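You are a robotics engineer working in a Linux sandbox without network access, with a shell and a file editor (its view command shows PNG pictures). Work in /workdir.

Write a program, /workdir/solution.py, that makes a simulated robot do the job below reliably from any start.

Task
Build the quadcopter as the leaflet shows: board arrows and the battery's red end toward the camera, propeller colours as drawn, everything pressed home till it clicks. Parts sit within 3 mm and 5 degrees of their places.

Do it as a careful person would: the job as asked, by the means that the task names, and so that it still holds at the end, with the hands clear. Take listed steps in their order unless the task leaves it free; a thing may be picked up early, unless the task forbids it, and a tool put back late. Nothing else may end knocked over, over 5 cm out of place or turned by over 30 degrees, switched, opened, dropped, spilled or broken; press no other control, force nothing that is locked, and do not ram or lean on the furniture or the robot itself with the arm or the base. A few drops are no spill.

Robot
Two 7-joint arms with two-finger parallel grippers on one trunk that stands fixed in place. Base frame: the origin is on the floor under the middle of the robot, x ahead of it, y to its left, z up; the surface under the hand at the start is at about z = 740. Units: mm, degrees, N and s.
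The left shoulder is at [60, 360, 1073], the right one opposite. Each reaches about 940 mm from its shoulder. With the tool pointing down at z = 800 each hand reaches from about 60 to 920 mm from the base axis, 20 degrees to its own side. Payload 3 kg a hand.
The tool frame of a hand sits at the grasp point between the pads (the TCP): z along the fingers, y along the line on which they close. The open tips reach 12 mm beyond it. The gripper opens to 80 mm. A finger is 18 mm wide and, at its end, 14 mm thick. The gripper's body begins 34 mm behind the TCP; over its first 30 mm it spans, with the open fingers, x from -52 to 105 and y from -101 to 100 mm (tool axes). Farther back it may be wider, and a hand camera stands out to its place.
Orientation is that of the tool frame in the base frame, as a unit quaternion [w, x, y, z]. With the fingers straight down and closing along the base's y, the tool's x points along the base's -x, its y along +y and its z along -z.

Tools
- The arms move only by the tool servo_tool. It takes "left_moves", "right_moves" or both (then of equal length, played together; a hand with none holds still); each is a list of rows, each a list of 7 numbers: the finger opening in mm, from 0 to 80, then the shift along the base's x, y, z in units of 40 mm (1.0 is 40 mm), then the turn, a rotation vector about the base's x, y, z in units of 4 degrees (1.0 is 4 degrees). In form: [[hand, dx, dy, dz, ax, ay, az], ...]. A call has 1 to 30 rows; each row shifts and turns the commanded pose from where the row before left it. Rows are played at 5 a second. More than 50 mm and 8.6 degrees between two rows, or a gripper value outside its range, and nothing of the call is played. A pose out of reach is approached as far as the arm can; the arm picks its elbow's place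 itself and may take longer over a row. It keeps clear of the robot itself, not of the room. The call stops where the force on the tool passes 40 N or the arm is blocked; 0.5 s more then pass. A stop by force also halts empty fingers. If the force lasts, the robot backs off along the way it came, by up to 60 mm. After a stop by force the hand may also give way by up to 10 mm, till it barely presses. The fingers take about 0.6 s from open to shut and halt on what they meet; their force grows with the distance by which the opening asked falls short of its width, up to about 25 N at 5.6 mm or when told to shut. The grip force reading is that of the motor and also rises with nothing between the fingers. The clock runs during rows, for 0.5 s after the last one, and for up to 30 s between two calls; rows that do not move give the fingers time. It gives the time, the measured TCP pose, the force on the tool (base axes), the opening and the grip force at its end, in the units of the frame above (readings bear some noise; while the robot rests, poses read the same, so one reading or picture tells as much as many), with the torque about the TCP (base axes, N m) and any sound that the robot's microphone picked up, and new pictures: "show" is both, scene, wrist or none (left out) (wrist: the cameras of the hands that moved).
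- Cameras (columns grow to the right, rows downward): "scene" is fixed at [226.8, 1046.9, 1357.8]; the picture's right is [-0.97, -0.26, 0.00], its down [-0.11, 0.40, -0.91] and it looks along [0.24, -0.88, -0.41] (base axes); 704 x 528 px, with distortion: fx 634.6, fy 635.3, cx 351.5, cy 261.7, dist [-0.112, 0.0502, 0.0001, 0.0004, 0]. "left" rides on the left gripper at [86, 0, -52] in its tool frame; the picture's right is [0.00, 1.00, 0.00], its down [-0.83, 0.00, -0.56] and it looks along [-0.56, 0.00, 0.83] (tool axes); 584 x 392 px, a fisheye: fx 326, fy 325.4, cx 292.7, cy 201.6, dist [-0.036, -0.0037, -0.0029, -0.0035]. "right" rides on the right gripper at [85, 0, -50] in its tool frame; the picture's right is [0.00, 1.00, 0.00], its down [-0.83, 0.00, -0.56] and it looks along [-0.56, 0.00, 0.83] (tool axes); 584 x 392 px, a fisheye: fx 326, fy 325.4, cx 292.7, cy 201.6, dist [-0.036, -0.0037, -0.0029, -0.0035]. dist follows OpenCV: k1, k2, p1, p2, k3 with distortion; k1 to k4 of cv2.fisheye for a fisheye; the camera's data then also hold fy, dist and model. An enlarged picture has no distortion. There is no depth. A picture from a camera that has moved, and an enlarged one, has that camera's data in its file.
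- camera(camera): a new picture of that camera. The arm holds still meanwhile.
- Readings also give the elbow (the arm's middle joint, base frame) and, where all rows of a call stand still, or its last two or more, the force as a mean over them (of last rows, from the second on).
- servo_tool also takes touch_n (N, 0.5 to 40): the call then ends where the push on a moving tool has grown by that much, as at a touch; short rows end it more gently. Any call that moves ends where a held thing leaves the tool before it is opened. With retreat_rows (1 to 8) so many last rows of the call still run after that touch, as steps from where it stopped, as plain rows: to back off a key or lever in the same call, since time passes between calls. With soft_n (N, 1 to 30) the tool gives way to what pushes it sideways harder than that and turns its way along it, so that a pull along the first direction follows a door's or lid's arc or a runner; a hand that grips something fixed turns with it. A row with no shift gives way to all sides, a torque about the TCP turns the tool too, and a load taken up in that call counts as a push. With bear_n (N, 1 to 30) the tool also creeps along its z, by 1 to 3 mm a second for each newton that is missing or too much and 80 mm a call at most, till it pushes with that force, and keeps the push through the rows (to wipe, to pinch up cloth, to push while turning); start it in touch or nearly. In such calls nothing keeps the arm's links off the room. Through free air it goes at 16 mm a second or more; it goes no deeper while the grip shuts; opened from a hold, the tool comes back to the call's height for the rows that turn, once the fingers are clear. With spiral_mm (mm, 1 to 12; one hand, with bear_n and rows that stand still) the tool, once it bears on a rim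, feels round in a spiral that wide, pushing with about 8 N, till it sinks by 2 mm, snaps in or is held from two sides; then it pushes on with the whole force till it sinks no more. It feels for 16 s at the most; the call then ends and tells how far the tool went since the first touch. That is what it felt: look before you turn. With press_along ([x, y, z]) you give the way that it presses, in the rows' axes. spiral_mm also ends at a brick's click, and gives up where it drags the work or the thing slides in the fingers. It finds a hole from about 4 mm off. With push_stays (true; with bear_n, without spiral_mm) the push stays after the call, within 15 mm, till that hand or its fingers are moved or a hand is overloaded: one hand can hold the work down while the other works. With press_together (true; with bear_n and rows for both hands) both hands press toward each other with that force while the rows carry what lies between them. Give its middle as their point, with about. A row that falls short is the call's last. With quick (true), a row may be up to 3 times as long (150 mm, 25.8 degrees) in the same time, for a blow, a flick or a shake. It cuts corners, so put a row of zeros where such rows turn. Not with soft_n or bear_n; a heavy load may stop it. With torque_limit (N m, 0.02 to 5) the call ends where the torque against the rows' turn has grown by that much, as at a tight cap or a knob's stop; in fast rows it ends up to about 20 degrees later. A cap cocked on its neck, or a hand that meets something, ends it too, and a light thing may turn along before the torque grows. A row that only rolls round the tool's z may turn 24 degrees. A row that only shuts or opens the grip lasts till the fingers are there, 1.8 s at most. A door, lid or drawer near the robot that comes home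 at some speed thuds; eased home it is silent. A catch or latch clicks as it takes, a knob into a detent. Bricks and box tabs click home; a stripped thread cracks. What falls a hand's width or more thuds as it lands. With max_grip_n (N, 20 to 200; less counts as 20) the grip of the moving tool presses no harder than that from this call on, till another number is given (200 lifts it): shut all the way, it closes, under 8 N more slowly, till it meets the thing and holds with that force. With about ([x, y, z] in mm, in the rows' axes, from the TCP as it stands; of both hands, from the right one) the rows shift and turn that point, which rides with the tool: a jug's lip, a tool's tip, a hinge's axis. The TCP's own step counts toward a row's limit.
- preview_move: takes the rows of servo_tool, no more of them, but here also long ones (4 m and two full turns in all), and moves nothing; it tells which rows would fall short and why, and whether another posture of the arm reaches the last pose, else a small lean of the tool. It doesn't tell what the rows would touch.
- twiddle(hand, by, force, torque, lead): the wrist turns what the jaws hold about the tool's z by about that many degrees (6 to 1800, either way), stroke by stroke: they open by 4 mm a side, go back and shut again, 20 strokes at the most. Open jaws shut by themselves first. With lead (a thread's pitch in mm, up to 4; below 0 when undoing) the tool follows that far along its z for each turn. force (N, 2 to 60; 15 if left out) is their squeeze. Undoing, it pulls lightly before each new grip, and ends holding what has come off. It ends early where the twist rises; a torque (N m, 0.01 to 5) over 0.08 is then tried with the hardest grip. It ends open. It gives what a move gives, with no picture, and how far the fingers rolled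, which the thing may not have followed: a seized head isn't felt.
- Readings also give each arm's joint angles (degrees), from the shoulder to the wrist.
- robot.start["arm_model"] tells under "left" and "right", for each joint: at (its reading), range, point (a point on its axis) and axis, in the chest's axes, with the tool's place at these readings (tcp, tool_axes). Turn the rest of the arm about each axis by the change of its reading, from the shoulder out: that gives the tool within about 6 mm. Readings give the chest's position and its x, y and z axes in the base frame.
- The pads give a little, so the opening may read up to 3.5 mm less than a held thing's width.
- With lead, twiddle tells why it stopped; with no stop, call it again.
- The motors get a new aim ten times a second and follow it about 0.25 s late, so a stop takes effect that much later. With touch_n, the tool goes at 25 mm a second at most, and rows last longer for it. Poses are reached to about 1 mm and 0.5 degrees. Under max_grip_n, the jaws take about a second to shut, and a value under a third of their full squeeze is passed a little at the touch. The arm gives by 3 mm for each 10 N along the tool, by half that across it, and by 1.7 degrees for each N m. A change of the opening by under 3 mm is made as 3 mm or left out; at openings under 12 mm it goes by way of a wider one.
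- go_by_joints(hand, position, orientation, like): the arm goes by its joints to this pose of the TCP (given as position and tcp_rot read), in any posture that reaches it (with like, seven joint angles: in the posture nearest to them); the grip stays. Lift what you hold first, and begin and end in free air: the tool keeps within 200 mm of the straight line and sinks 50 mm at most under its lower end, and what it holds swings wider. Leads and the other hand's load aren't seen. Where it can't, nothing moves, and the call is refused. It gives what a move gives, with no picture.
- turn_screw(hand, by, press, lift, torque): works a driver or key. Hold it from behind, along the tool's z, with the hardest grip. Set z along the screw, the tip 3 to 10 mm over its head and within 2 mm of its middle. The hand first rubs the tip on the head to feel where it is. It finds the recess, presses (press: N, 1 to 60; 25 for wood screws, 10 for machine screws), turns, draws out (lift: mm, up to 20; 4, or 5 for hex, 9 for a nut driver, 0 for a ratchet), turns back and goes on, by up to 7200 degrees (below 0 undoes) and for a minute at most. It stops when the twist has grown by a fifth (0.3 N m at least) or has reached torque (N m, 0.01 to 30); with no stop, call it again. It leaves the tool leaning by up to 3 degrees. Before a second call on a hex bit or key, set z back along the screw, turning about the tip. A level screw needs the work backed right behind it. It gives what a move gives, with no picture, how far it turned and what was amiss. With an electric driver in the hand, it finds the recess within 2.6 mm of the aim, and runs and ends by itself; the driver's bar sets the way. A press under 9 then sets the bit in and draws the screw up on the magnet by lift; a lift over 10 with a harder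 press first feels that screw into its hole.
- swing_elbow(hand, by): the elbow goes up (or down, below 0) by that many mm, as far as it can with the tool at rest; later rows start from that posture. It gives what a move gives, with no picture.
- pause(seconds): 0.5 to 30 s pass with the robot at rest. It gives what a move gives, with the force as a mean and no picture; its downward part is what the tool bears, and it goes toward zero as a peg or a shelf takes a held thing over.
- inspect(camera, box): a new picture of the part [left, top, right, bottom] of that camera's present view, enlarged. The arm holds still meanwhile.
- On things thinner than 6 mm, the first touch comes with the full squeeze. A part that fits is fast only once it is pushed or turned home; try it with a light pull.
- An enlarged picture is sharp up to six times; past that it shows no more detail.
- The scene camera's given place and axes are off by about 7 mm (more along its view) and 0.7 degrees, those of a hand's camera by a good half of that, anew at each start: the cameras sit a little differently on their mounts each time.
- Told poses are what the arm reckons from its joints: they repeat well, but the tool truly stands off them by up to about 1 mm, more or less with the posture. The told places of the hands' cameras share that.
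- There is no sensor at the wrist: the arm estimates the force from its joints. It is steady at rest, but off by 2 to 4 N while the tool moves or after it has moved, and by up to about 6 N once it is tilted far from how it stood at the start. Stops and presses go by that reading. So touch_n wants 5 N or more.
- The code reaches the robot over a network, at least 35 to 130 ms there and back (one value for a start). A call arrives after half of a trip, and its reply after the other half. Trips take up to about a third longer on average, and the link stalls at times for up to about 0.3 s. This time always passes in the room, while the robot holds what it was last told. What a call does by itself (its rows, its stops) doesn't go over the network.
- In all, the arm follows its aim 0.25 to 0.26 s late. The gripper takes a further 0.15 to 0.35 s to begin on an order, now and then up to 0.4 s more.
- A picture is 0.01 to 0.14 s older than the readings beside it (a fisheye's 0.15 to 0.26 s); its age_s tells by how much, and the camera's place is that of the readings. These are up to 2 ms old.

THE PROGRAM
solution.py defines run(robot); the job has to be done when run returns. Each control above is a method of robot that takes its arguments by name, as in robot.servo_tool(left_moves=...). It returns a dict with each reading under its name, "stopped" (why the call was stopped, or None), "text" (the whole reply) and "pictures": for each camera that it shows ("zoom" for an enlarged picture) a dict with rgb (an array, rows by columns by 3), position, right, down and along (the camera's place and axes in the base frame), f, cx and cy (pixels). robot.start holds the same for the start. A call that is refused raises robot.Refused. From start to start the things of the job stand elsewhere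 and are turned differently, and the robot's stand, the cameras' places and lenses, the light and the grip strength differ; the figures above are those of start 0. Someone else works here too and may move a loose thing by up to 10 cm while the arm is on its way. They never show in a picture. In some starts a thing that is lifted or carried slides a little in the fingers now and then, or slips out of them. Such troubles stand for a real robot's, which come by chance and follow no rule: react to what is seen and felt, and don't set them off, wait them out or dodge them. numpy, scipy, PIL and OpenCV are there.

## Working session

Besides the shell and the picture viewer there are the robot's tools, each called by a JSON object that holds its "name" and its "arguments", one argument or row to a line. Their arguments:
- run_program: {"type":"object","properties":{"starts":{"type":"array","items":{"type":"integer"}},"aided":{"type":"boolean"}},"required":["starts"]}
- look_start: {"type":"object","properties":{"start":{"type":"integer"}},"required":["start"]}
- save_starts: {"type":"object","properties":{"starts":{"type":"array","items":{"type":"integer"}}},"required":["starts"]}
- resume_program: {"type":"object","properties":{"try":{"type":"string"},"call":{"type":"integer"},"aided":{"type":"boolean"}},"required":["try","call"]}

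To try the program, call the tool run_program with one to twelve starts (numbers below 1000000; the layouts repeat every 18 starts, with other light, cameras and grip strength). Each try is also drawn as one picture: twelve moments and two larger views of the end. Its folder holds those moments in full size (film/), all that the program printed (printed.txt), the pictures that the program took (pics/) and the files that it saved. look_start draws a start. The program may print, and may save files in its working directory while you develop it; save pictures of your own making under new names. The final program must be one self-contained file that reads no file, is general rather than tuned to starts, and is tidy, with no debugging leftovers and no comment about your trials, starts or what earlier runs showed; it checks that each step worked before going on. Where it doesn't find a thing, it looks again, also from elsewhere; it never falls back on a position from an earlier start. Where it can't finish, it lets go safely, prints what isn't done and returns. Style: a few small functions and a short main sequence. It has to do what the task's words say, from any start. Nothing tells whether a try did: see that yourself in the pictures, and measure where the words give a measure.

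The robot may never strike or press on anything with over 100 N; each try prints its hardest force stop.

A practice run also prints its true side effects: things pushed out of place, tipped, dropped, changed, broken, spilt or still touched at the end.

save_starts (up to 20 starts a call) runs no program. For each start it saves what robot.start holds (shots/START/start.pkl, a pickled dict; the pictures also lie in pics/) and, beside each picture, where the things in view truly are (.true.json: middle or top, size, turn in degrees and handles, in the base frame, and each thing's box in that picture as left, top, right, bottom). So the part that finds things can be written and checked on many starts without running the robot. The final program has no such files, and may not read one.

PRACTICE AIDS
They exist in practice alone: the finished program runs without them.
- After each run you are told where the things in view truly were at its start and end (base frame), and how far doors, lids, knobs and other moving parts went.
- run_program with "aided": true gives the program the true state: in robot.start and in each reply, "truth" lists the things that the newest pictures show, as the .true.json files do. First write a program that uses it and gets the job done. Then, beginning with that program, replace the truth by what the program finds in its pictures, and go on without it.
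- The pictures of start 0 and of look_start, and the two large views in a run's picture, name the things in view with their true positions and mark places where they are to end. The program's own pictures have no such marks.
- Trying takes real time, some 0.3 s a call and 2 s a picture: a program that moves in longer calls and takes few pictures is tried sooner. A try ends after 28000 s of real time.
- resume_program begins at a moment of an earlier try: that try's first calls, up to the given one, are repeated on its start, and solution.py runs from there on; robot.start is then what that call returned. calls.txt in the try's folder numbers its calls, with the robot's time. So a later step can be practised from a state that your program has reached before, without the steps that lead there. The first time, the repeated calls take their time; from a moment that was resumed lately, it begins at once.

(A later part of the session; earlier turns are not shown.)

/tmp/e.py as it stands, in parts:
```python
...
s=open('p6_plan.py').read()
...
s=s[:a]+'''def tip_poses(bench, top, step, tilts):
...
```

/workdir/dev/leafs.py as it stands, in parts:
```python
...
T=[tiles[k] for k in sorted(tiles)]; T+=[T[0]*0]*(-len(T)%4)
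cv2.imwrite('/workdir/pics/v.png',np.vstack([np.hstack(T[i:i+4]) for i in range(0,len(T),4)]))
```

{"name": "run_program", "arguments": {
  "starts": [2000,2001,2002,2003,2004,2005,2006,2007,2008,2009,2010,2011]
}}

```text
start 2000: the program ran to its end; ended at 890 s after 570 calls; force stops 0; side effects: none; picture: runs/050_start2000/film.png
truly, at the start (base frame, mm): quadcopter frame middle [657.0, 54.0, 760.0], turned -91.0 degrees; green motor board middle [549.0, -87.0, 745.0], turned -84.0 degrees; purple flight board middle [615.0, -196.0, 745.0], turned 134.0 degrees; black camera middle [512.0, -261.0, 751.0], turned -114.0 degrees; yellow flight battery middle [547.0, 227.0, 750.0], turned -38.0 degrees; red canopy middle [710.0, -343.0, 755.0], turned 11.0 degrees; white aerial middle [801.0, 83.0, 747.0], turned 176.0 degrees; quadcopter motor middle [504.0, 67.0, 754.0], turned -150.0 degrees; quadcopter motor middle [510.0, 157.0, 754.0], turned 94.0 degrees; quadcopter motor middle [456.0, -35.0, 754.0], turned -58.0 degrees; quadcopter motor middle [549.0, 304.0, 754.0], turned 67.0 degrees; orange propeller middle [719.0, -148.0, 768.0], turned -96.0 degrees; orange propeller middle [674.0, 305.0, 768.0], turned -100.0 degrees; blue propeller middle [773.0, -157.0, 768.0], turned -97.0 degrees; blue propeller middle [728.0, 300.0, 768.0], turned -97.0 degrees; short peg board middle [746.0, -153.0, 755.0], turned -100.0 degrees
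truly, at the end (base frame, mm): quadcopter frame middle [654.0, 52.0, 760.0], turned -93.0 degrees; green motor board middle [652.0, 18.0, 761.0], turned -93.0 degrees; purple flight board middle [652.0, 18.0, 771.0], turned -93.0 degrees; black camera middle [650.0, -33.0, 767.0], turned -93.0 degrees; yellow flight battery middle [656.0, 88.0, 767.0], turned -93.0 degrees; red canopy middle [652.0, 18.0, 772.0], turned 87.0 degrees; white aerial middle [658.0, 139.0, 793.0], turned 83.0 degrees; quadcopter motor middle [575.0, 127.0, 771.0], turned -151.0 degrees; quadcopter motor middle [568.0, -23.0, 771.0], turned 95.0 degrees; quadcopter motor middle [739.0, 119.0, 771.0], turned -42.0 degrees; quadcopter motor middle [732.0, -31.0, 771.0], turned -13.0 degrees; orange propeller middle [732.0, -31.0, 781.0], turned -93.0 degrees; orange propeller middle [575.0, 127.0, 781.0], turned -93.0 degrees; blue propeller middle [568.0, -23.0, 781.0], turned -92.0 degrees; blue propeller middle [739.0, 119.0, 781.0], turned -91.0 degrees; blue receiver box middle [649.0, 471.0, 748.0], turned 8.0 degrees
The quadcopter is built.

start 2001: the program ran to its end; ended at 844 s after 574 calls; force stops 0; side effects: none; picture: runs/050_start2001/film.png
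truly, at the start (base frame, mm): quadcopter frame middle [631.0, -81.0, 760.0], turned -5.0 degrees; green motor board middle [402.0, -476.0, 745.0], turned 125.0 degrees; purple flight board middle [442.0, -256.0, 745.0], turned 72.0 degrees; black camera middle [463.0, -338.0, 751.0], turned -132.0 degrees; yellow flight battery middle [461.0, 91.0, 750.0], turned 78.0 degrees; red canopy middle [445.0, -93.0, 755.0], turned -77.0 degrees; white aerial middle [407.0, 288.0, 747.0], turned 76.0 degrees; quadcopter motor middle [353.0, -80.0, 754.0], turned 70.0 degrees; quadcopter motor middle [460.0, -20.0, 754.0], turned 28.0 degrees; quadcopter motor middle [481.0, -170.0, 754.0], turned -160.0 degrees; quadcopter motor middle [685.0, 61.0, 754.0], turned 112.0 degrees; orange propeller middle [583.0, -278.0, 768.0], turned -84.0 degrees; orange propeller middle [576.0, 229.0, 768.0], turned -132.0 degrees; blue propeller middle [638.0, -276.0, 768.0], turned -85.0 degrees; blue propeller middle [620.0, 196.0, 768.0], turned -129.0 degrees; long peg board middle [620.0, 196.0, 755.0], turned -127.0 degrees
truly, at the end (base frame, mm): quadcopter frame middle [629.0, -84.0, 760.0], turned -5.0 degrees; purple flight board middle [663.0, -86.0, 771.0], turned -5.0 degrees; black camera middle [714.0, -90.0, 767.0], turned -5.0 degrees; yellow flight battery middle [594.0, -81.0, 767.0], turned -5.0 degrees; red canopy middle [663.0, -86.0, 772.0], turned -5.0 degrees; white aerial middle [542.0, -76.0, 793.0], turned 80.0 degrees; quadcopter motor middle [715.0, -8.0, 771.0], turned 144.0 degrees; quadcopter motor middle [565.0, 4.0, 771.0], turned 28.0 degrees; quadcopter motor middle [701.0, -172.0, 771.0], turned 147.0 degrees; quadcopter motor middle [552.0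, -159.0, 771.0], turned 79.0 degrees; orange propeller middle [715.0, -8.0, 781.0], turned 175.0 degrees; orange propeller middle [552.0, -159.0, 781.0], turned 175.0 degrees; blue propeller middle [701.0, -172.0, 781.0], turned 175.0 degrees; blue propeller middle [565.0, 4.0, 781.0], turned -3.0 degrees; blue receiver box middle [499.0, 371.0, 748.0], turned 8.0 degrees; brown mailer right inner wall middle [449.0, 481.0, 741.0], turned to -0.0 degrees (shut 90.0, open 0.0)
truly, parts that move: brown mailer right inner wall turns from 90 (shut) to 0 (open) degrees: -0 at the start, -0 to -0 on the way, -0 at the end
Trouble: the battery has moved
The quadcopter is built.

start 2002: the program ran to its end; ended at 982 s after 603 calls; force stops 0; side effects: none; picture: runs/050_start2002/film.png
truly, at the start (base frame, mm): quadcopter frame middle [631.0, 59.0, 760.0], turned 91.0 degrees; green motor board middle [482.0, -269.0, 745.0], turned -12.0 degrees; purple flight board middle [416.0, -225.0, 745.0], turned -13.0 degrees; black camera middle [614.0, -67.0, 751.0], turned -162.0 degrees; yellow flight battery middle [360.0, 86.0, 750.0], turned 4.0 degrees; red canopy middle [481.0, -95.0, 755.0], turned 175.0 degrees; white aerial middle [508.0, 164.0, 747.0], turned 116.0 degrees; quadcopter motor middle [426.0, -348.0, 754.0], turned 44.0 degrees; quadcopter motor middle [376.0, -31.0, 754.0], turned 95.0 degrees; quadcopter motor middle [423.0, 154.0, 754.0], turned -63.0 degrees; quadcopter motor middle [480.0, 19.0, 754.0], turned 93.0 degrees; orange propeller middle [598.0, -290.0, 768.0], turned -81.0 degrees; orange propeller middle [455.0, 299.0, 768.0], turned -105.0 degrees; blue propeller middle [653.0, -286.0, 768.0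], turned -82.0 degrees; blue propeller middle [509.0, 289.0, 768.0], turned -102.0 degrees; short peg board middle [625.0, -288.0, 755.0], turned -85.0 degrees
truly, at the end (base frame, mm): quadcopter frame middle [632.0, 58.0, 760.0], turned 92.0 degrees; green motor board middle [631.0, 92.0, 761.0], turned 92.0 degrees; purple flight board middle [631.0, 92.0, 771.0], turned 92.0 degrees; black camera middle [629.0, 144.0, 767.0], turned 92.0 degrees; yellow flight battery middle [634.0, 23.0, 767.0], turned 92.0 degrees; red canopy middle [631.0, 92.0, 772.0], turned 92.0 degrees; white aerial middle [636.0, -29.0, 793.0], turned 67.0 degrees; quadcopter motor middle [717.0, -10.0, 771.0], turned -171.0 degrees; quadcopter motor middle [553.0, -16.0, 771.0], turned 66.0 degrees; quadcopter motor middle [711.0, 140.0, 771.0], turned -32.0 degrees; quadcopter motor middle [547.0, 134.0, 771.0], turned 99.0 degrees; orange propeller middle [547.0, 134.0, 781.0], turned -88.0 degrees; orange propeller middle [717.0, -10.0, 781.0], turned -90.0 degrees; blue propeller middle [553.0, -16.0, 781.0], turned -85.0 degrees; blue propeller middle [711.0, 140.0, 781.0], turned -89.0 degrees; blue receiver box middle [499.0, 421.0, 748.0], turned 8.0 degrees
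The quadcopter is built.

start 2003: the program ran to its end; ended at 930 s after 567 calls; force stops 0; side effects: none; picture: runs/050_start2003/film.png
truly, at the start (base frame, mm): quadcopter frame middle [641.0, -48.0, 760.0], turned -94.0 degrees; green motor board middle [609.0, -198.0, 745.0], turned 26.0 degrees; purple flight board middle [624.0, -288.0, 745.0], turned -14.0 degrees; black camera middle [795.0, -61.0, 751.0], turned 28.0 degrees; yellow flight battery middle [554.0, 125.0, 750.0], turned 2.0 degrees; red canopy middle [794.0, -174.0, 755.0], turned -83.0 degrees; white aerial middle [532.0, 252.0, 747.0], turned 114.0 degrees; quadcopter motor middle [496.0, 24.0, 754.0], turned 77.0 degrees; quadcopter motor middle [696.0, 116.0, 754.0], turned 147.0 degrees; quadcopter motor middle [546.0, -246.0, 754.0], turned 174.0 degrees; quadcopter motor middle [487.0, -25.0, 754.0], turned 13.0 degrees; orange propeller middle [705.0, -311.0, 768.0], turned -86.0 degrees; orange propeller middle [679.0, 239.0, 768.0], turned -107.0 degrees; blue propeller middle [760.0, -311.0, 768.0], turned -87.0 degrees; blue propeller middle [733.0, 227.0, 768.0], turned -104.0 degrees; blue receiver box middle [649.0, 371.0, 748.0], turned 8.0 degrees
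truly, at the end (base frame, mm): quadcopter frame middle [640.0, -49.0, 760.0], turned -94.0 degrees; green motor board middle [638.0, -83.0, 761.0], turned -94.0 degrees; purple flight board middle [638.0, -83.0, 771.0], turned -94.0 degrees; black camera middle [634.0, -135.0, 767.0], turned -94.0 degrees; yellow flight battery middle [643.0, -14.0, 767.0], turned -94.0 degrees; red canopy middle [638.0, -83.0, 772.0], turned -94.0 degrees; white aerial middle [647.0, 37.0, 793.0], turned 90.0 degrees; quadcopter motor middle [716.0, -134.0, 771.0], turned 54.0 degrees; quadcopter motor middle [727.0, 15.0, 771.0], turned 132.0 degrees; quadcopter motor middle [552.0, -122.0, 771.0], turned 167.0 degrees; quadcopter motor middle [564.0, 28.0, 771.0], turned 10.0 degrees; orange propeller middle [716.0, -134.0, 781.0], turned -94.0 degrees; orange propeller middle [564.0, 28.0, 781.0], turned -98.0 degrees; blue propeller middle [552.0, -122.0, 781.0], turned -95.0 degrees; blue propeller middle [727.0, 15.0, 781.0], turned -94.0 degrees; brown mailer right front ear middle [521.0, 551.0, 741.0], turned to -0.0 degrees (shut 90.0, open 0.0)
truly, parts that move: brown mailer right front ear turns from 90 (shut) to 0 (open) degrees: -0 at the start, -0 to -0 on the way, -0 at the end
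Trouble: the motor has moved
The quadcopter is built.

start 2004: the program ran to its end; ended at 923 s after 568 calls; force stops 0; side effects: none; picture: runs/050_start2004/film.png
truly, at the start (base frame, mm): quadcopter frame middle [545.0, 15.0, 760.0], turned -90.0 degrees; green motor board middle [393.0, 24.0, 745.0], turned -46.0 degrees; purple flight board middle [700.0, -73.0, 745.0], turned -75.0 degrees; black camera middle [391.0, -158.0, 751.0], turned 124.0 degrees; yellow flight battery middle [417.0, 255.0, 750.0], turned -171.0 degrees; red canopy middle [387.0, -328.0, 755.0], turned -29.0 degrees; white aerial middle [419.0, 377.0, 747.0], turned 166.0 degrees; quadcopter motor middle [341.0, -117.0, 754.0], turned -35.0 degrees; quadcopter motor middle [677.0, 29.0, 754.0], turned -163.0 degrees; quadcopter motor middle [494.0, -266.0, 754.0], turned 92.0 degrees; quadcopter motor middle [443.0, 194.0, 754.0], turned -160.0 degrees; orange propeller middle [586.0, -250.0, 768.0], turned -61.0 degrees; orange propeller middle [571.0, 243.0, 768.0], turned -107.0 degrees; blue propeller middle [636.0, -227.0, 768.0], turned -62.0 degrees; blue propeller middle [625.0, 231.0, 768.0], turned -104.0 degrees; short peg board middle [611.0, -239.0, 755.0], turned -65.0 degrees
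truly, at the end (base frame, mm): quadcopter frame middle [548.0, 21.0, 760.0], turned -93.0 degrees; green motor board middle [547.0, -13.0, 761.0], turned -93.0 degrees; purple flight board middle [547.0, -13.0, 771.0], turned -93.0 degrees; black camera middle [544.0, -64.0, 767.0], turned -93.0 degrees; yellow flight battery middle [550.0, 56.0, 767.0], turned -93.0 degrees; red canopy middle [547.0, -13.0, 772.0], turned 87.0 degrees; white aerial middle [553.0, 108.0, 793.0], turned 81.0 degrees; quadcopter motor middle [462.0, -54.0, 771.0], turned -24.0 degrees; quadcopter motor middle [634.0, 87.0, 771.0], turned 164.0 degrees; quadcopter motor middle [626.0, -62.0, 771.0], turned 92.0 degrees; quadcopter motor middle [470.0, 96.0, 771.0], turned -178.0 degrees; orange propeller middle [470.0, 96.0, 781.0], turned -92.0 degrees; orange propeller middle [626.0, -62.0, 781.0], turned -93.0 degrees; blue propeller middle [634.0, 87.0, 781.0], turned -90.0 degrees; blue propeller middle [462.0, -54.0, 781.0], turned -93.0 degrees; blue receiver box middle [499.0, 471.0, 748.0], turned 8.0 degrees
The quadcopter is built.

start 2005: the program ran to its end; ended at 999 s after 618 calls; force stops 0; side effects: none; picture: runs/050_start2005/film.png
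truly, at the start (base frame, mm): quadcopter frame middle [611.0, 116.0, 760.0], turned 167.0 degrees; green motor board middle [452.0, -18.0, 745.0], turned 57.0 degrees; purple flight board middle [416.0, -89.0, 745.0], turned 112.0 degrees; black camera middle [804.0, -101.0, 751.0], turned 58.0 degrees; yellow flight battery middle [523.0, 303.0, 750.0], turned 169.0 degrees; red canopy middle [599.0, -303.0, 755.0], turned -21.0 degrees; white aerial middle [775.0, 187.0, 747.0], turned -11.0 degrees; quadcopter motor middle [398.0, 118.0, 754.0], turned 39.0 degrees; quadcopter motor middle [391.0, 278.0, 754.0], turned 152.0 degrees; quadcopter motor middle [526.0, -331.0, 754.0], turned -64.0 degrees; quadcopter motor middle [447.0, 283.0, 754.0], turned -134.0 degrees; orange propeller middle [525.0, -104.0, 768.0], turned -85.0 degrees; orange propeller middle [630.0, 375.0, 768.0], turned -108.0 degrees; blue propeller middle [580.0, -103.0, 768.0], turned -86.0 degrees; blue propeller middle [684.0, 363.0, 768.0], turned -105.0 degrees; short peg board middle [553.0, -103.0, 755.0], turned -89.0 degrees
truly, at the end (base frame, mm): quadcopter frame middle [605.0, 119.0, 760.0], turned 167.0 degrees; green motor board middle [572.0, 127.0, 761.0], turned 167.0 degrees; purple flight board middle [572.0, 127.0, 771.0], turned 167.0 degrees; black camera middle [522.0, 138.0, 767.0], turned 168.0 degrees; yellow flight battery middle [640.0, 111.0, 767.0], turned 167.0 degrees; red canopy middle [572.0, 127.0, 772.0], turned 167.0 degrees; white aerial middle [690.0, 99.0, 793.0], turned -110.0 degrees; quadcopter motor middle [510.0, 57.0, 771.0], turned 19.0 degrees; quadcopter motor middle [547.0, 217.0, 771.0], turned 93.0 degrees; quadcopter motor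 middle [656.0, 23.0, 771.0], turned -53.0 degrees; quadcopter motor middle [693.0, 183.0, 771.0], turned -161.0 degrees; orange propeller middle [510.0, 57.0, 781.0], turned -13.0 degrees; orange propeller middle [693.0, 183.0, 781.0], turned -11.0 degrees; blue propeller middle [547.0, 217.0, 781.0], turned -13.0 degrees; blue propeller middle [656.0, 23.0, 781.0], turned -11.0 degrees; blue receiver box middle [549.0, 521.0, 748.0], turned 8.0 degrees
Trouble: the hand was stopped on its way
The quadcopter is built.

start 2006: the program ran to its end; ended at 1014 s after 608 calls; force stops 1, the hardest at 40 N; side effects: none; picture: runs/050_start2006/film.png
truly, at the start (base frame, mm): quadcopter frame middle [654.0, 85.0, 760.0], turned 29.0 degrees; green motor board middle [558.0, -126.0, 745.0], turned -147.0 degrees; purple flight board middle [847.0, -27.0, 745.0], turned 47.0 degrees; black camera middle [486.0, -2.0, 751.0], turned 153.0 degrees; yellow flight battery middle [865.0, 375.0, 750.0], turned 165.0 degrees; red canopy middle [688.0, -256.0, 755.0], turned -126.0 degrees; white aerial middle [816.0, 143.0, 747.0], turned -75.0 degrees; quadcopter motor middle [511.0, -346.0, 754.0], turned 101.0 degrees; quadcopter motor middle [611.0, 262.0, 754.0], turned -1.0 degrees; quadcopter motor middle [569.0, -192.0, 754.0], turned 171.0 degrees; quadcopter motor middle [483.0, 87.0, 754.0], turned 147.0 degrees; orange propeller middle [672.0, -131.0, 768.0], turned -81.0 degrees; orange propeller middle [620.0, 365.0, 768.0], turned -92.0 degrees; blue propeller middle [727.0, -127.0, 768.0], turned -82.0 degrees; blue propeller middle [675.0, 367.0, 768.0], turned -89.0 degrees; short peg board middle [700.0, -129.0, 755.0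], turned -85.0 degrees
truly, at the end (base frame, mm): quadcopter frame middle [658.0, 82.0, 760.0], turned 28.0 degrees; green motor board middle [688.0, 98.0, 761.0], turned 28.0 degrees; purple flight board middle [688.0, 98.0, 771.0], turned 28.0 degrees; black camera middle [733.0, 122.0, 767.0], turned 27.0 degrees; yellow flight battery middle [626.0, 66.0, 767.0], turned 28.0 degrees; red canopy middle [688.0, 98.0, 772.0], turned -152.0 degrees; white aerial middle [581.0, 42.0, 793.0], turned 73.0 degrees; quadcopter motor middle [690.0, 191.0, 771.0], turned 67.0 degrees; quadcopter motor middle [557.0, 122.0, 771.0], turned -13.0 degrees; quadcopter motor middle [766.0, 46.0, 771.0], turned -162.0 degrees; quadcopter motor middle [633.0, -24.0, 771.0], turned 114.0 degrees; orange propeller middle [633.0, -24.0, 781.0], turned -152.0 degrees; orange propeller middle [690.0, 191.0, 781.0], turned -152.0 degrees; blue propeller middle [557.0, 122.0, 781.0], turned -152.0 degrees; blue propeller middle [766.0, 46.0, 781.0], turned -153.0 degrees
Trouble: the green board has moved
The quadcopter is built.

start 2007: the program ran to its end; ended at 939 s after 575 calls; force stops 0; side effects: none; picture: runs/050_start2007/film.png
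truly, at the start (base frame, mm): quadcopter frame middle [498.0, -87.0, 760.0], turned 92.0 degrees; green motor board middle [372.0, -268.0, 745.0], turned 153.0 degrees; purple flight board middle [387.0, -464.0, 745.0], turned -134.0 degrees; black camera middle [694.0, -391.0, 751.0], turned -141.0 degrees; yellow flight battery middle [452.0, 80.0, 750.0], turned -6.0 degrees; red canopy middle [560.0, -514.0, 755.0], turned 85.0 degrees; white aerial middle [719.0, 31.0, 747.0], turned -92.0 degrees; quadcopter motor middle [323.0, -196.0, 754.0], turned 174.0 degrees; quadcopter motor middle [415.0, 298.0, 755.0], turned 173.0 degrees; quadcopter motor middle [332.0, -55.0, 754.0], turned 13.0 degrees; quadcopter motor middle [322.0, -6.0, 754.0], turned 87.0 degrees; orange propeller middle [506.0, -306.0, 768.0], turned -73.0 degrees; orange propeller middle [578.0, 212.0, 768.0], turned -91.0 degrees; blue propeller middle [560.0, -294.0, 768.0], turned -74.0 degrees; blue propeller middle [633.0, 216.0, 768.0], turned -88.0 degrees; long peg board middle [633.0, 216.0, 755.0], turned -86.0 degrees
truly, at the end (base frame, mm): quadcopter frame middle [499.0, -92.0, 760.0], turned 89.0 degrees; green motor board middle [499.0, -58.0, 761.0], turned 89.0 degrees; purple flight board middle [499.0, -58.0, 771.0], turned 89.0 degrees; black camera middle [500.0, -7.0, 767.0], turned 89.0 degrees; yellow flight battery middle [498.0, -128.0, 767.0], turned 89.0 degrees; red canopy middle [499.0, -58.0, 772.0], turned 89.0 degrees; white aerial middle [497.0, -179.0, 793.0], turned -117.0 degrees; quadcopter motor middle [416.0, -162.0, 771.0], turned -166.0 degrees; quadcopter motor middle [580.0, -164.0, 771.0], turned 179.0 degrees; quadcopter motor middle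 [418.0, -12.0, 771.0], turned 29.0 degrees; quadcopter motor middle [582.0, -14.0, 771.0], turned 58.0 degrees; orange propeller middle [580.0, -164.0, 781.0], turned 87.0 degrees; orange propeller middle [418.0, -12.0, 781.0], turned -91.0 degrees; blue propeller middle [416.0, -162.0, 781.0], turned -89.0 degrees; blue propeller middle [582.0, -14.0, 781.0], turned -91.0 degrees; blue receiver box middle [499.0, 371.0, 748.0], turned 8.0 degrees
Trouble: the green board has moved
The quadcopter is built.

start 2008: the program ran to its end; ended at 985 s after 602 calls; force stops 0; side effects: none; picture: runs/050_start2008/film.png
truly, at the start (base frame, mm): quadcopter frame middle [526.0, 41.0, 760.0], turned 77.0 degrees; green motor board middle [648.0, -153.0, 745.0], turned -7.0 degrees; purple flight board middle [571.0, -304.0, 745.0], turned -31.0 degrees; black camera middle [358.0, -303.0, 751.0], turned -40.0 degrees; yellow flight battery middle [431.0, 278.0, 750.0], turned -70.0 degrees; red canopy middle [670.0, -260.0, 755.0], turned -26.0 degrees; white aerial middle [713.0, 121.0, 747.0], turned 98.0 degrees; quadcopter motor middle [371.0, -185.0, 754.0], turned -120.0 degrees; quadcopter motor middle [351.0, -83.0, 754.0], turned 69.0 degrees; quadcopter motor middle [420.0, -259.0, 754.0], turned 27.0 degrees; quadcopter motor middle [361.0, 21.0, 754.0], turned -74.0 degrees; orange propeller middle [503.0, -200.0, 768.0], turned -83.0 degrees; orange propeller middle [536.0, 265.0, 768.0], turned -102.0 degrees; blue propeller middle [558.0, -198.0, 768.0], turned -84.0 degrees; blue propeller middle [591.0, 259.0, 768.0], turned -99.0 degrees; short peg board middle [530.0, -199.0, 755.0], turned -87.0 degrees
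truly, at the end (base frame, mm): quadcopter frame middle [529.0, 46.0, 760.0], turned 76.0 degrees; green motor board middle [537.0, 79.0, 761.0], turned 76.0 degrees; purple flight board middle [537.0, 79.0, 771.0], turned 76.0 degrees; black camera middle [550.0, 129.0, 767.0], turned 75.0 degrees; yellow flight battery middle [520.0, 12.0, 767.0], turned 76.0 degrees; red canopy middle [537.0, 79.0, 772.0], turned 76.0 degrees; white aerial middle [508.0, -38.0, 793.0], turned -69.0 degrees; quadcopter motor middle [468.0, 143.0, 771.0], turned -174.0 degrees; quadcopter motor middle [592.0, -42.0, 771.0], turned 85.0 degrees; quadcopter motor middle [432.0, -3.0, 771.0], turned 97.0 degrees; quadcopter motor middle [628.0, 103.0, 771.0], turned -104.0 degrees; orange propeller middle [592.0, -42.0, 781.0], turned -106.0 degrees; orange propeller middle [468.0, 143.0, 781.0], turned -105.0 degrees; blue propeller middle [628.0, 103.0, 781.0], turned -104.0 degrees; blue propeller middle [432.0, -3.0, 781.0], turned -101.0 degrees; blue receiver box middle [499.0, 471.0, 748.0], turned 8.0 degrees
Trouble: the motor has moved
The quadcopter is built.

start 2009: the program ran to its end; ended at 1001 s after 635 calls; force stops 0; side effects: none; picture: runs/050_start2009/film.png
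truly, at the start (base frame, mm): quadcopter frame middle [597.0, 110.0, 760.0], turned 110.0 degrees; green motor board middle [376.0, -207.0, 745.0], turned -154.0 degrees; purple flight board middle [372.0, -109.0, 745.0], turned 77.0 degrees; black camera middle [480.0, -249.0, 751.0], turned 171.0 degrees; yellow flight battery middle [414.0, 211.0, 750.0], turned -44.0 degrees; red canopy middle [455.0, -141.0, 755.0], turned 61.0 degrees; white aerial middle [409.0, 316.0, 747.0], turned -4.0 degrees; quadcopter motor middle [395.0, 106.0, 754.0], turned -77.0 degrees; quadcopter motor middle [376.0, -31.0, 754.0], turned -168.0 degrees; quadcopter motor middle [379.0, -286.0, 754.0], turned 148.0 degrees; quadcopter motor middle [345.0, 234.0, 754.0], turned -110.0 degrees; orange propeller middle [551.0, -133.0, 768.0], turned -106.0 degrees; orange propeller middle [485.0, 381.0, 768.0], turned -100.0 degrees; blue propeller middle [603.0, -152.0, 768.0], turned -107.0 degrees; blue propeller middle [540.0, 376.0, 768.0], turned -97.0 degrees; short peg board middle [577.0, -143.0, 755.0], turned -110.0 degrees
truly, at the end (base frame, mm): quadcopter frame middle [602.0, 109.0, 760.0], turned 109.0 degrees; purple flight board middle [591.0, 141.0, 771.0], turned 109.0 degrees; black camera middle [575.0, 190.0, 767.0], turned 109.0 degrees; yellow flight battery middle [613.0, 75.0, 767.0], turned 109.0 degrees; red canopy middle [591.0, 141.0, 772.0], turned 109.0 degrees; white aerial middle [630.0, 26.0, 793.0], turned 84.0 degrees; quadcopter motor middle [547.0, 15.0, 771.0], turned -82.0 degrees; quadcopter motor middle [499.0, 157.0, 771.0], turned -133.0 degrees; quadcopter motor middle [702.0, 68.0, 771.0], turned -67.0 degrees; quadcopter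 motor middle [654.0, 210.0, 771.0], turned -148.0 degrees; orange propeller middle [499.0, 157.0, 781.0], turned -72.0 degrees; orange propeller middle [702.0, 68.0, 781.0], turned -71.0 degrees; blue propeller middle [654.0, 210.0, 781.0], turned -71.0 degrees; blue propeller middle [547.0, 15.0, 781.0], turned 108.0 degrees; long peg board middle [542.0, 376.0, 755.0], turned -95.0 degrees; blue receiver box middle [499.0, 521.0, 748.0], turned 8.0 degrees
Trouble: the aerial is not in its seat
Trouble: the aerial has moved
The quadcopter is built.

start 2010: the program ran to its end; ended at 1137 s after 683 calls; force stops 0; side effects: none; picture: runs/050_start2010/film.png
truly, at the start (base frame, mm): quadcopter frame middle [619.0, 44.0, 760.0], turned -90.0 degrees; green motor board middle [787.0, 47.0, 745.0], turned -38.0 degrees; purple flight board middle [435.0, -254.0, 745.0], turned -71.0 degrees; black camera middle [475.0, -93.0, 751.0], turned 33.0 degrees; yellow flight battery middle [634.0, 193.0, 750.0], turned 5.0 degrees; red canopy middle [711.0, -299.0, 755.0], turned 109.0 degrees; white aerial middle [763.0, 46.0, 752.0], turned 107.0 degrees; quadcopter motor middle [489.0, -332.0, 754.0], turned 0.0 degrees; quadcopter motor middle [798.0, 158.0, 754.0], turned 87.0 degrees; quadcopter motor middle [484.0, 68.0, 754.0], turned 118.0 degrees; quadcopter motor middle [556.0, 213.0, 754.0], turned -121.0 degrees; orange propeller middle [546.0, -166.0, 768.0], turned -95.0 degrees; orange propeller middle [660.0, 311.0, 768.0], turned -99.0 degrees; blue propeller middle [600.0, -175.0, 768.0], turned -96.0 degrees; blue propeller middle [715.0, 307.0, 768.0], turned -96.0 degrees; short peg board middle [573.0, -171.0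, 755.0], turned -99.0 degrees
truly, at the end (base frame, mm): quadcopter frame middle [666.0, 40.0, 760.0], turned -93.0 degrees; black camera middle [662.0, -46.0, 767.0], turned -93.0 degrees; yellow flight battery middle [668.0, 75.0, 767.0], turned -93.0 degrees; red canopy middle [665.0, 6.0, 772.0], turned 88.0 degrees; white aerial middle [670.0, 127.0, 793.0], turned -97.0 degrees; quadcopter motor middle [580.0, -35.0, 771.0], turned 18.0 degrees; quadcopter motor middle [752.0, 107.0, 771.0], turned 48.0 degrees; quadcopter motor middle [744.0, -43.0, 771.0], turned 90.0 degrees; quadcopter motor middle [588.0, 115.0, 771.0], turned -134.0 degrees; orange propeller middle [744.0, -43.0, 781.0], turned -92.0 degrees; orange propeller middle [588.0, 115.0, 781.0], turned -93.0 degrees; blue propeller middle [580.0, -35.0, 781.0], turned -93.0 degrees; blue propeller middle [752.0, 107.0, 781.0], turned -94.0 degrees; blue receiver box middle [599.0, 471.0, 748.0], turned 8.0 degrees
Trouble: the frame has moved
Trouble: the frame has moved
Trouble: the frame has moved
Trouble: the aerial has moved
The quadcopter is built.

start 2011: the program ran to its end; ended at 962 s after 594 calls; force stops 0; side effects: none; picture: runs/050_start2011/film.png
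truly, at the start (base frame, mm): quadcopter frame middle [569.0, 94.0, 760.0], turned -90.0 degrees; green motor board middle [486.0, -83.0, 745.0], turned 70.0 degrees; purple flight board middle [397.0, -301.0, 745.0], turned 114.0 degrees; black camera middle [434.0, 41.0, 751.0], turned 130.0 degrees; yellow flight battery middle [413.0, 121.0, 750.0], turned -143.0 degrees; red canopy middle [569.0, -343.0, 755.0], turned -130.0 degrees; white aerial middle [756.0, 296.0, 747.0], turned 117.0 degrees; quadcopter motor middle [427.0, -182.0, 754.0], turned 74.0 degrees; quadcopter motor middle [421.0, 347.0, 754.0], turned -120.0 degrees; quadcopter motor middle [569.0, -48.0, 754.0], turned -11.0 degrees; quadcopter motor middle [657.0, 256.0, 754.0], turned -4.0 degrees; orange propeller middle [591.0, -154.0, 768.0], turned -108.0 degrees; orange propeller middle [521.0, 392.0, 768.0], turned -112.0 degrees; blue propeller middle [642.0, -175.0, 768.0], turned -109.0 degrees; blue propeller middle [574.0, 375.0, 768.0], turned -109.0 degrees; long peg board middle [574.0, 375.0, 755.0], turned -107.0 degrees
truly, at the end (base frame, mm): quadcopter frame middle [572.0, 95.0, 760.0], turned -92.0 degrees; green motor board middle [571.0, 61.0, 761.0], turned -92.0 degrees; purple flight board middle [571.0, 61.0, 771.0], turned -92.0 degrees; black camera middle [569.0, 9.0, 767.0], turned -91.0 degrees; yellow flight battery middle [573.0, 130.0, 767.0], turned -92.0 degrees; red canopy middle [571.0, 61.0, 772.0], turned -93.0 degrees; white aerial middle [575.0, 182.0, 793.0], turned 173.0 degrees; quadcopter motor middle [657.0, 163.0, 771.0], turned 176.0 degrees; quadcopter motor middle [493.0, 169.0, 771.0], turned 153.0 degrees; quadcopter motor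 middle [487.0, 19.0, 771.0], turned -4.0 degrees; quadcopter motor middle [651.0, 13.0, 771.0], turned -38.0 degrees; orange propeller middle [651.0, 13.0, 781.0], turned -92.0 degrees; orange propeller middle [493.0, 169.0, 781.0], turned 85.0 degrees; blue propeller middle [487.0, 19.0, 781.0], turned -92.0 degrees; blue propeller middle [657.0, 163.0, 781.0], turned -92.0 degrees; long peg board middle [573.0, 376.0, 755.0], turned -107.0 degrees
The quadcopter is built.
```

```bash
cd /workdir/dev; ls /workdir/runs/050_start2010 /workdir/runs/050_start2010/film; cat > chk.py <<'E'
import numpy as np,sys
SEAT=dict(g=[(34,0,1)],p=[(34,0,11)],c=[(85.5,0,7)],b=[(-35.5,0,7)],k=[(34,0,11.5)],a=[(-87,0,33)],
 m=[(79,82,10.5),(79,-82,10.5),(-71,82,10.5),(-71,-82,10.5)],o=[(79,82,21),(-71,-82,21)],l=[(79,-82,21),(-71,82,21)])
for line in sys.stdin:
    name,*items=[s.split() for s in line.strip().split(';')]
    f=np.array(items[0][1:],float); a=np.radians(f[3]); R=np.array([[np.cos(a),np.sin(a),0],[-np.sin(a),np.cos(a),0],[0,0,1]])
    dp=dy=0; n=0
    for k,*v in items[1:]:
        v=np.array(v,float); q=R@(v[:3]-f[:3]); dp=max(dp,min(np.linalg.norm(q-s) for s in SEAT[k])); n+=1
        per=360 if k in 'gpcb' else 180 if k in 'kol' else 0
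        if per: dy=max(dy,abs((v[3]-f[3]+per/2)%per-per/2))
    print(name[0],n,'parts listed, worst %.1f mm %.0f deg'%(dp,dy))
E
python3 chk.py <<'E'
2000;f 654 52 760 -93;g 652 18 761 -93;p 652 18 771 -93;c 650 -33 767 -93;b 656 88 767 -93;k 652 18 772 87;a 658 139 793 83;m 575 127 771 0;m 568 -23 771 0;m 739 119 771 0;m 732 -31 771 0;o 732 -31 781 -93;o 575 127 781 -93;l 568 -23 781 -92;l 739 119 781 -91
2001;f 629 -84 760 -5;p 663 -86 771 -5;c 714 -90 767 -5;b 594 -81 767 -5;k 663 -86 772 -5;a 542 -76 793 0;m 715 -8 771 0;m 565 4 771 0;m 701 -172 771 0;m 552 -159 771 0;o 715 -8 781 175;o 552 -159 781 175;l 701 -172 781 175;l 565 4 781 -3
2002;f 632 58 760 92;g 631 92 761 92;p 631 92 771 92;c 629 144 767 92;b 634 23 767 92;k 631 92 772 92;a 636 -29 793 0;m 717 -10 771 0;m 553 -16 771 0;m 711 140 771 0;m 547 134 771 0;o 547 134 781 -88;o 717 -10 781 -90;l 553 -16 781 -85;l 711 140 781 -89
2003;f 640 -49 760 -94;g 638 -83 761 -94;p 638 -83 771 -94;c 634 -135 767 -94;b 643 -14 767 -94;k 638 -83 772 -94;a 647 37 793 0;m 716 -134 771 0;m 727 15 771 0;m 552 -122 771 0;m 564 28 771 0;o 716 -134 781 -94;o 564 28 781 -98;l 552 -122 781 -95;l 727 15 781 -94
2004;f 548 21 760 -93;g 547 -13 761 -93;p 547 -13 771 -93;c 544 -64 767 -93;b 550 56 767 -93;k 547 -13 772 87;a 553 108 793 0;m 462 -54 771 0;m 634 87 771 0;m 626 -62 771 0;m 470 96 771 0;o 470 96 781 -92;o 626 -62 781 -93;l 634 87 781 -90;l 462 -54 781 -93
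2005;f 605 119 760 167;g 572 127 761 167;p 572 127 771 167;c 522 138 767 168;b 640 111 767 167;k 572 127 772 167;a 690 99 793 0;m 510 57 771 0;m 547 217 771 0;m 656 23 771 0;m 693 183 771 0;o 510 57 781 -13;o 693 183 781 -11;l 547 217 781 -13;l 656 23 781 -11
2006;f 658 82 760 28;g 688 98 761 28;p 688 98 771 28;c 733 122 767 27;b 626 66 767 28;k 688 98 772 -152;a 581 42 793 0;m 690 191 771 0;m 557 122 771 0;m 766 46 771 0;m 633 -24 771 0;o 633 -24 781 -152;o 690 191 781 -152;l 557 122 781 -152;l 766 46 781 -153
2007;f 499 -92 760 89;g 499 -58 761 89;p 499 -58 771 89;c 500 -7 767 89;b 498 -128 767 89;k 499 -58 772 89;a 497 -179 793 0;m 416 -162 771 0;m 580 -164 771 0;m 418 -12 771 0;m 582 -14 771 0;o 580 -164 781 87;o 418 -12 781 -91;l 416 -162 781 -89;l 582 -14 781 -91
2008;f 529 46 760 76;g 537 79 761 76;p 537 79 771 76;c 550 129 767 75;b 520 12 767 76;k 537 79 772 76;a 508 -38 793 0;m 468 143 771 0;m 592 -42 771 0;m 432 -3 771 0;m 628 103 771 0;o 592 -42 781 -106;o 468 143 781 -105;l 628 103 781 -104;l 432 -3 781 -101
2009;f 602 109 760 109;p 591 141 771 109;c 575 190 767 109;b 613 75 767 109;k 591 141 772 109;a 630 26 793 0;m 547 15 771 0;m 499 157 771 0;m 702 68 771 0;m 654 210 771 0;o 499 157 781 -72;o 702 68 781 -71;l 654 210 781 -71;l 547 15 781 108
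2010;f 666 40 760 -93;c 662 -46 767 -93;b 668 75 767 -93;k 665 6 772 88;a 670 127 793 0;m 580 -35 771 0;m 752 107 771 0;m 744 -43 771 0;m 588 115 771 0;o 744 -43 781 -92;o 588 115 781 -93;l 580 -35 781 -93;l 752 107 781 -94
2011;f 572 95 760 -92;g 571 61 761 -92;p 571 61 771 -92;c 569 9 767 -91;b 573 130 767 -92;k 571 61 772 -93;a 575 182 793 0;m 657 163 771 0;m 493 169 771 0;m 487 19 771 0;m 651 13 771 0;o 651 13 781 -92;o 493 169 781 85;l 487 19 781 -92;l 657 163 781 -92
E
```

```text
/workdir/runs/050_start2010:
calls.txt
film
film.png
pics
printed.txt
solution.py

/workdir/runs/050_start2010/film:
00_0s.png
01_47s.png
02_94s.png
03_137s.png
04_196s.png
05_274s.png
06_348s.png
07_494s.png
08_678s.png
09_842s.png
10_993s.png
11_1137s.png
2000 14 parts listed, worst 1.0 mm 2 deg
2001 13 parts listed, worst 1.5 mm 2 deg
2002 14 parts listed, worst 1.0 mm 3 deg
2003 14 parts listed, worst 1.2 mm 4 deg
2004 14 parts listed, worst 0.9 mm 3 deg
2005 14 parts listed, worst 0.8 mm 2 deg
2006 14 parts listed, worst 1.1 mm 1 deg
2007 14 parts listed, worst 0.8 mm 2 deg
2008 14 parts listed, worst 1.1 mm 3 deg
2009 13 parts listed, worst 1.0 mm 1 deg
2010 12 parts listed, worst 0.9 mm 1 deg
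2011 14 parts listed, worst 0.8 mm 3 deg
```

View /workdir/runs/050_start2010/film.png

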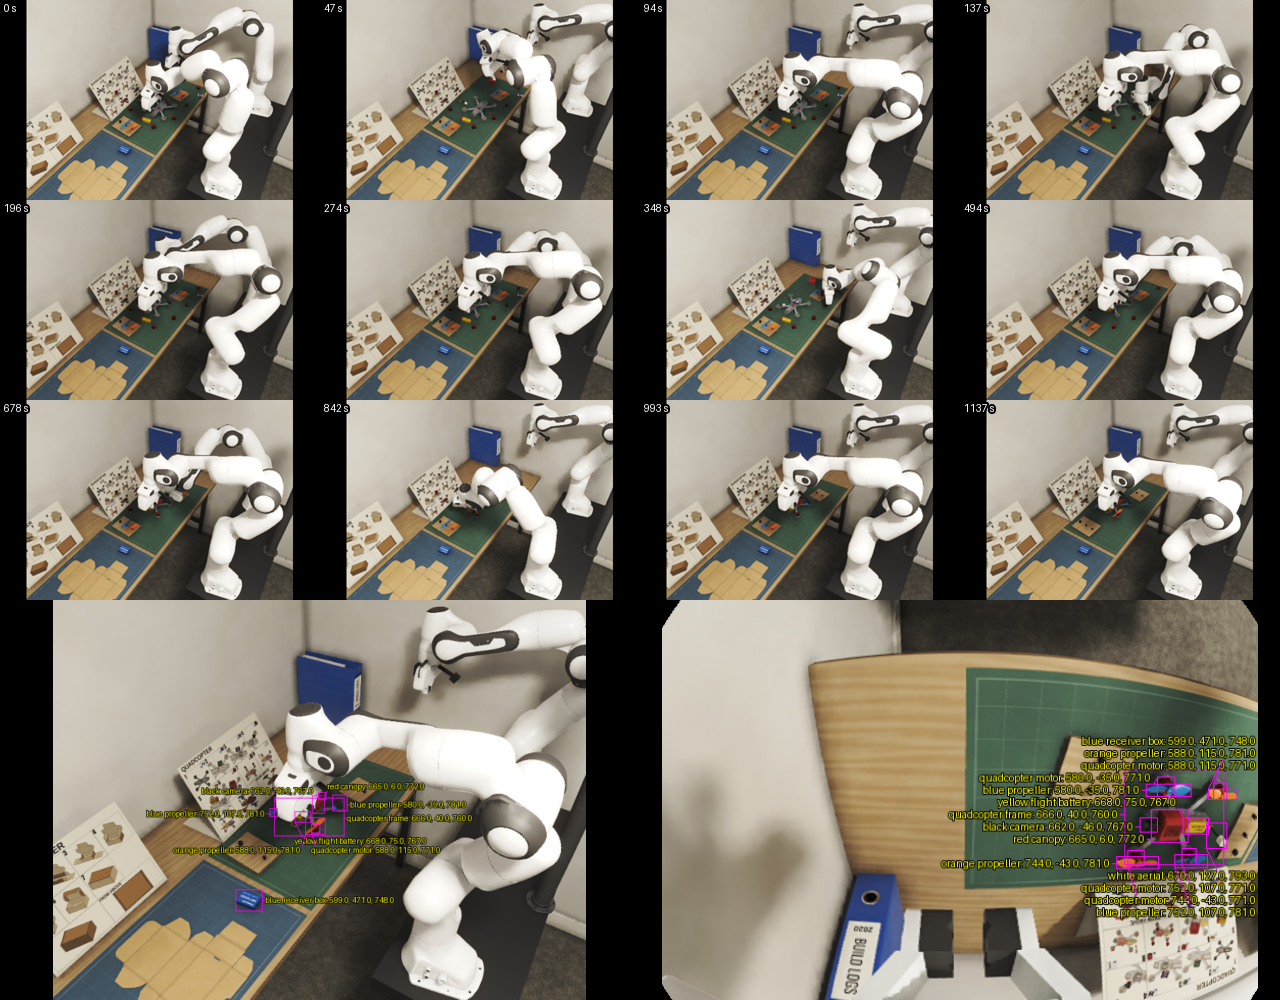

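```bash
cd /workdir/runs; for s in 2001 2005 2009 2010; do echo "$s: $(grep ' camera' 050_start$s/calls.txt | awk '{printf "%s(%d) ",$1,$2}')"; done; ls 050_start2010/pics/*.png | sed 's#.*/##; s/.png//' | awk -F_ '$1>55 && $1<215{printf "%s ",$0}'
```

```text
2001: 4(8) 15(30) 33(40) 44(45) 46(48) 57(74) 59(76) 61(80) 63(82) 166(226) 
2005: 4(8) 16(33) 33(42) 43(50) 46(53) 57(80) 59(83) 61(86) 63(89) 145(210) 167(268) 190(324) 
2009: 4(9) 15(31) 30(40) 43(48) 48(51) 59(78) 61(81) 63(84) 65(87) 411(632) 435(682) 
2010: 4(9) 17(39) 35(46) 41(51) 43(53) 54(80) 56(83) 58(86) 60(89) 98(160) 121(197) 146(236) 466(766) 494(823) 
056_zoom 059_zoom 061_zoom 064_right 066_right 069_right 071_right 076_zoom 085_zoom 094_zoom 096_zoom 107_zoom 108_zoom 111_zoom 117_zoom 118_right 119_zoom 120_zoom 122_zoom 124_zoom 132_zoom 133_zoom 137_zoom 143_zoom 144_zoom 145_right 146_zoom 150_zoom 159_zoom 160_zoom 163_zoom 169_zoom 170_zoom 171_zoom 172_zoom 173_left 174_zoom 178_zoom 188_zoom 189_zoom 191_zoom 192_zoom 197_zoom 200_zoom 201_zoom 204_zoom 212_zoom 213_zoom 
```

```bash
cd /workdir/dev; cat > sheet.py <<'E'
import sys,glob,cv2,numpy as np
run,a,b,cols,size=sys.argv[1],*map(int,sys.argv[2:6])
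T=[]
for f in sorted(glob.glob(f'/workdir/runs/{run}/pics/*.png'),key=lambda f:int(f.split('/')[-1].split('_')[0])):
    n=int(f.split('/')[-1].split('_')[0])
    if a<=n<=b:
        im=cv2.imread(f); k=size/max(im.shape[:2]); im=cv2.resize(im,None,fx=k,fy=k,interpolation=cv2.INTER_AREA)
        t=np.zeros((size,size,3),np.uint8); t[:im.shape[0],:im.shape[1]]=im[:size,:size]; cv2.putText(t,f.split('/')[-1][:-4],(3,14),0,0.45,(0,255,255),1); T.append(t)
T+=[T[0]*0]*(-len(T)%cols)
cv2.imwrite('/workdir/pics/v.png',np.vstack([np.hstack(T[i:i+cols]) for i in range(0,len(T),cols)]))
E
python3 sheet.py 050_start2010 76 260 7 210
```

```text
(no output)
```

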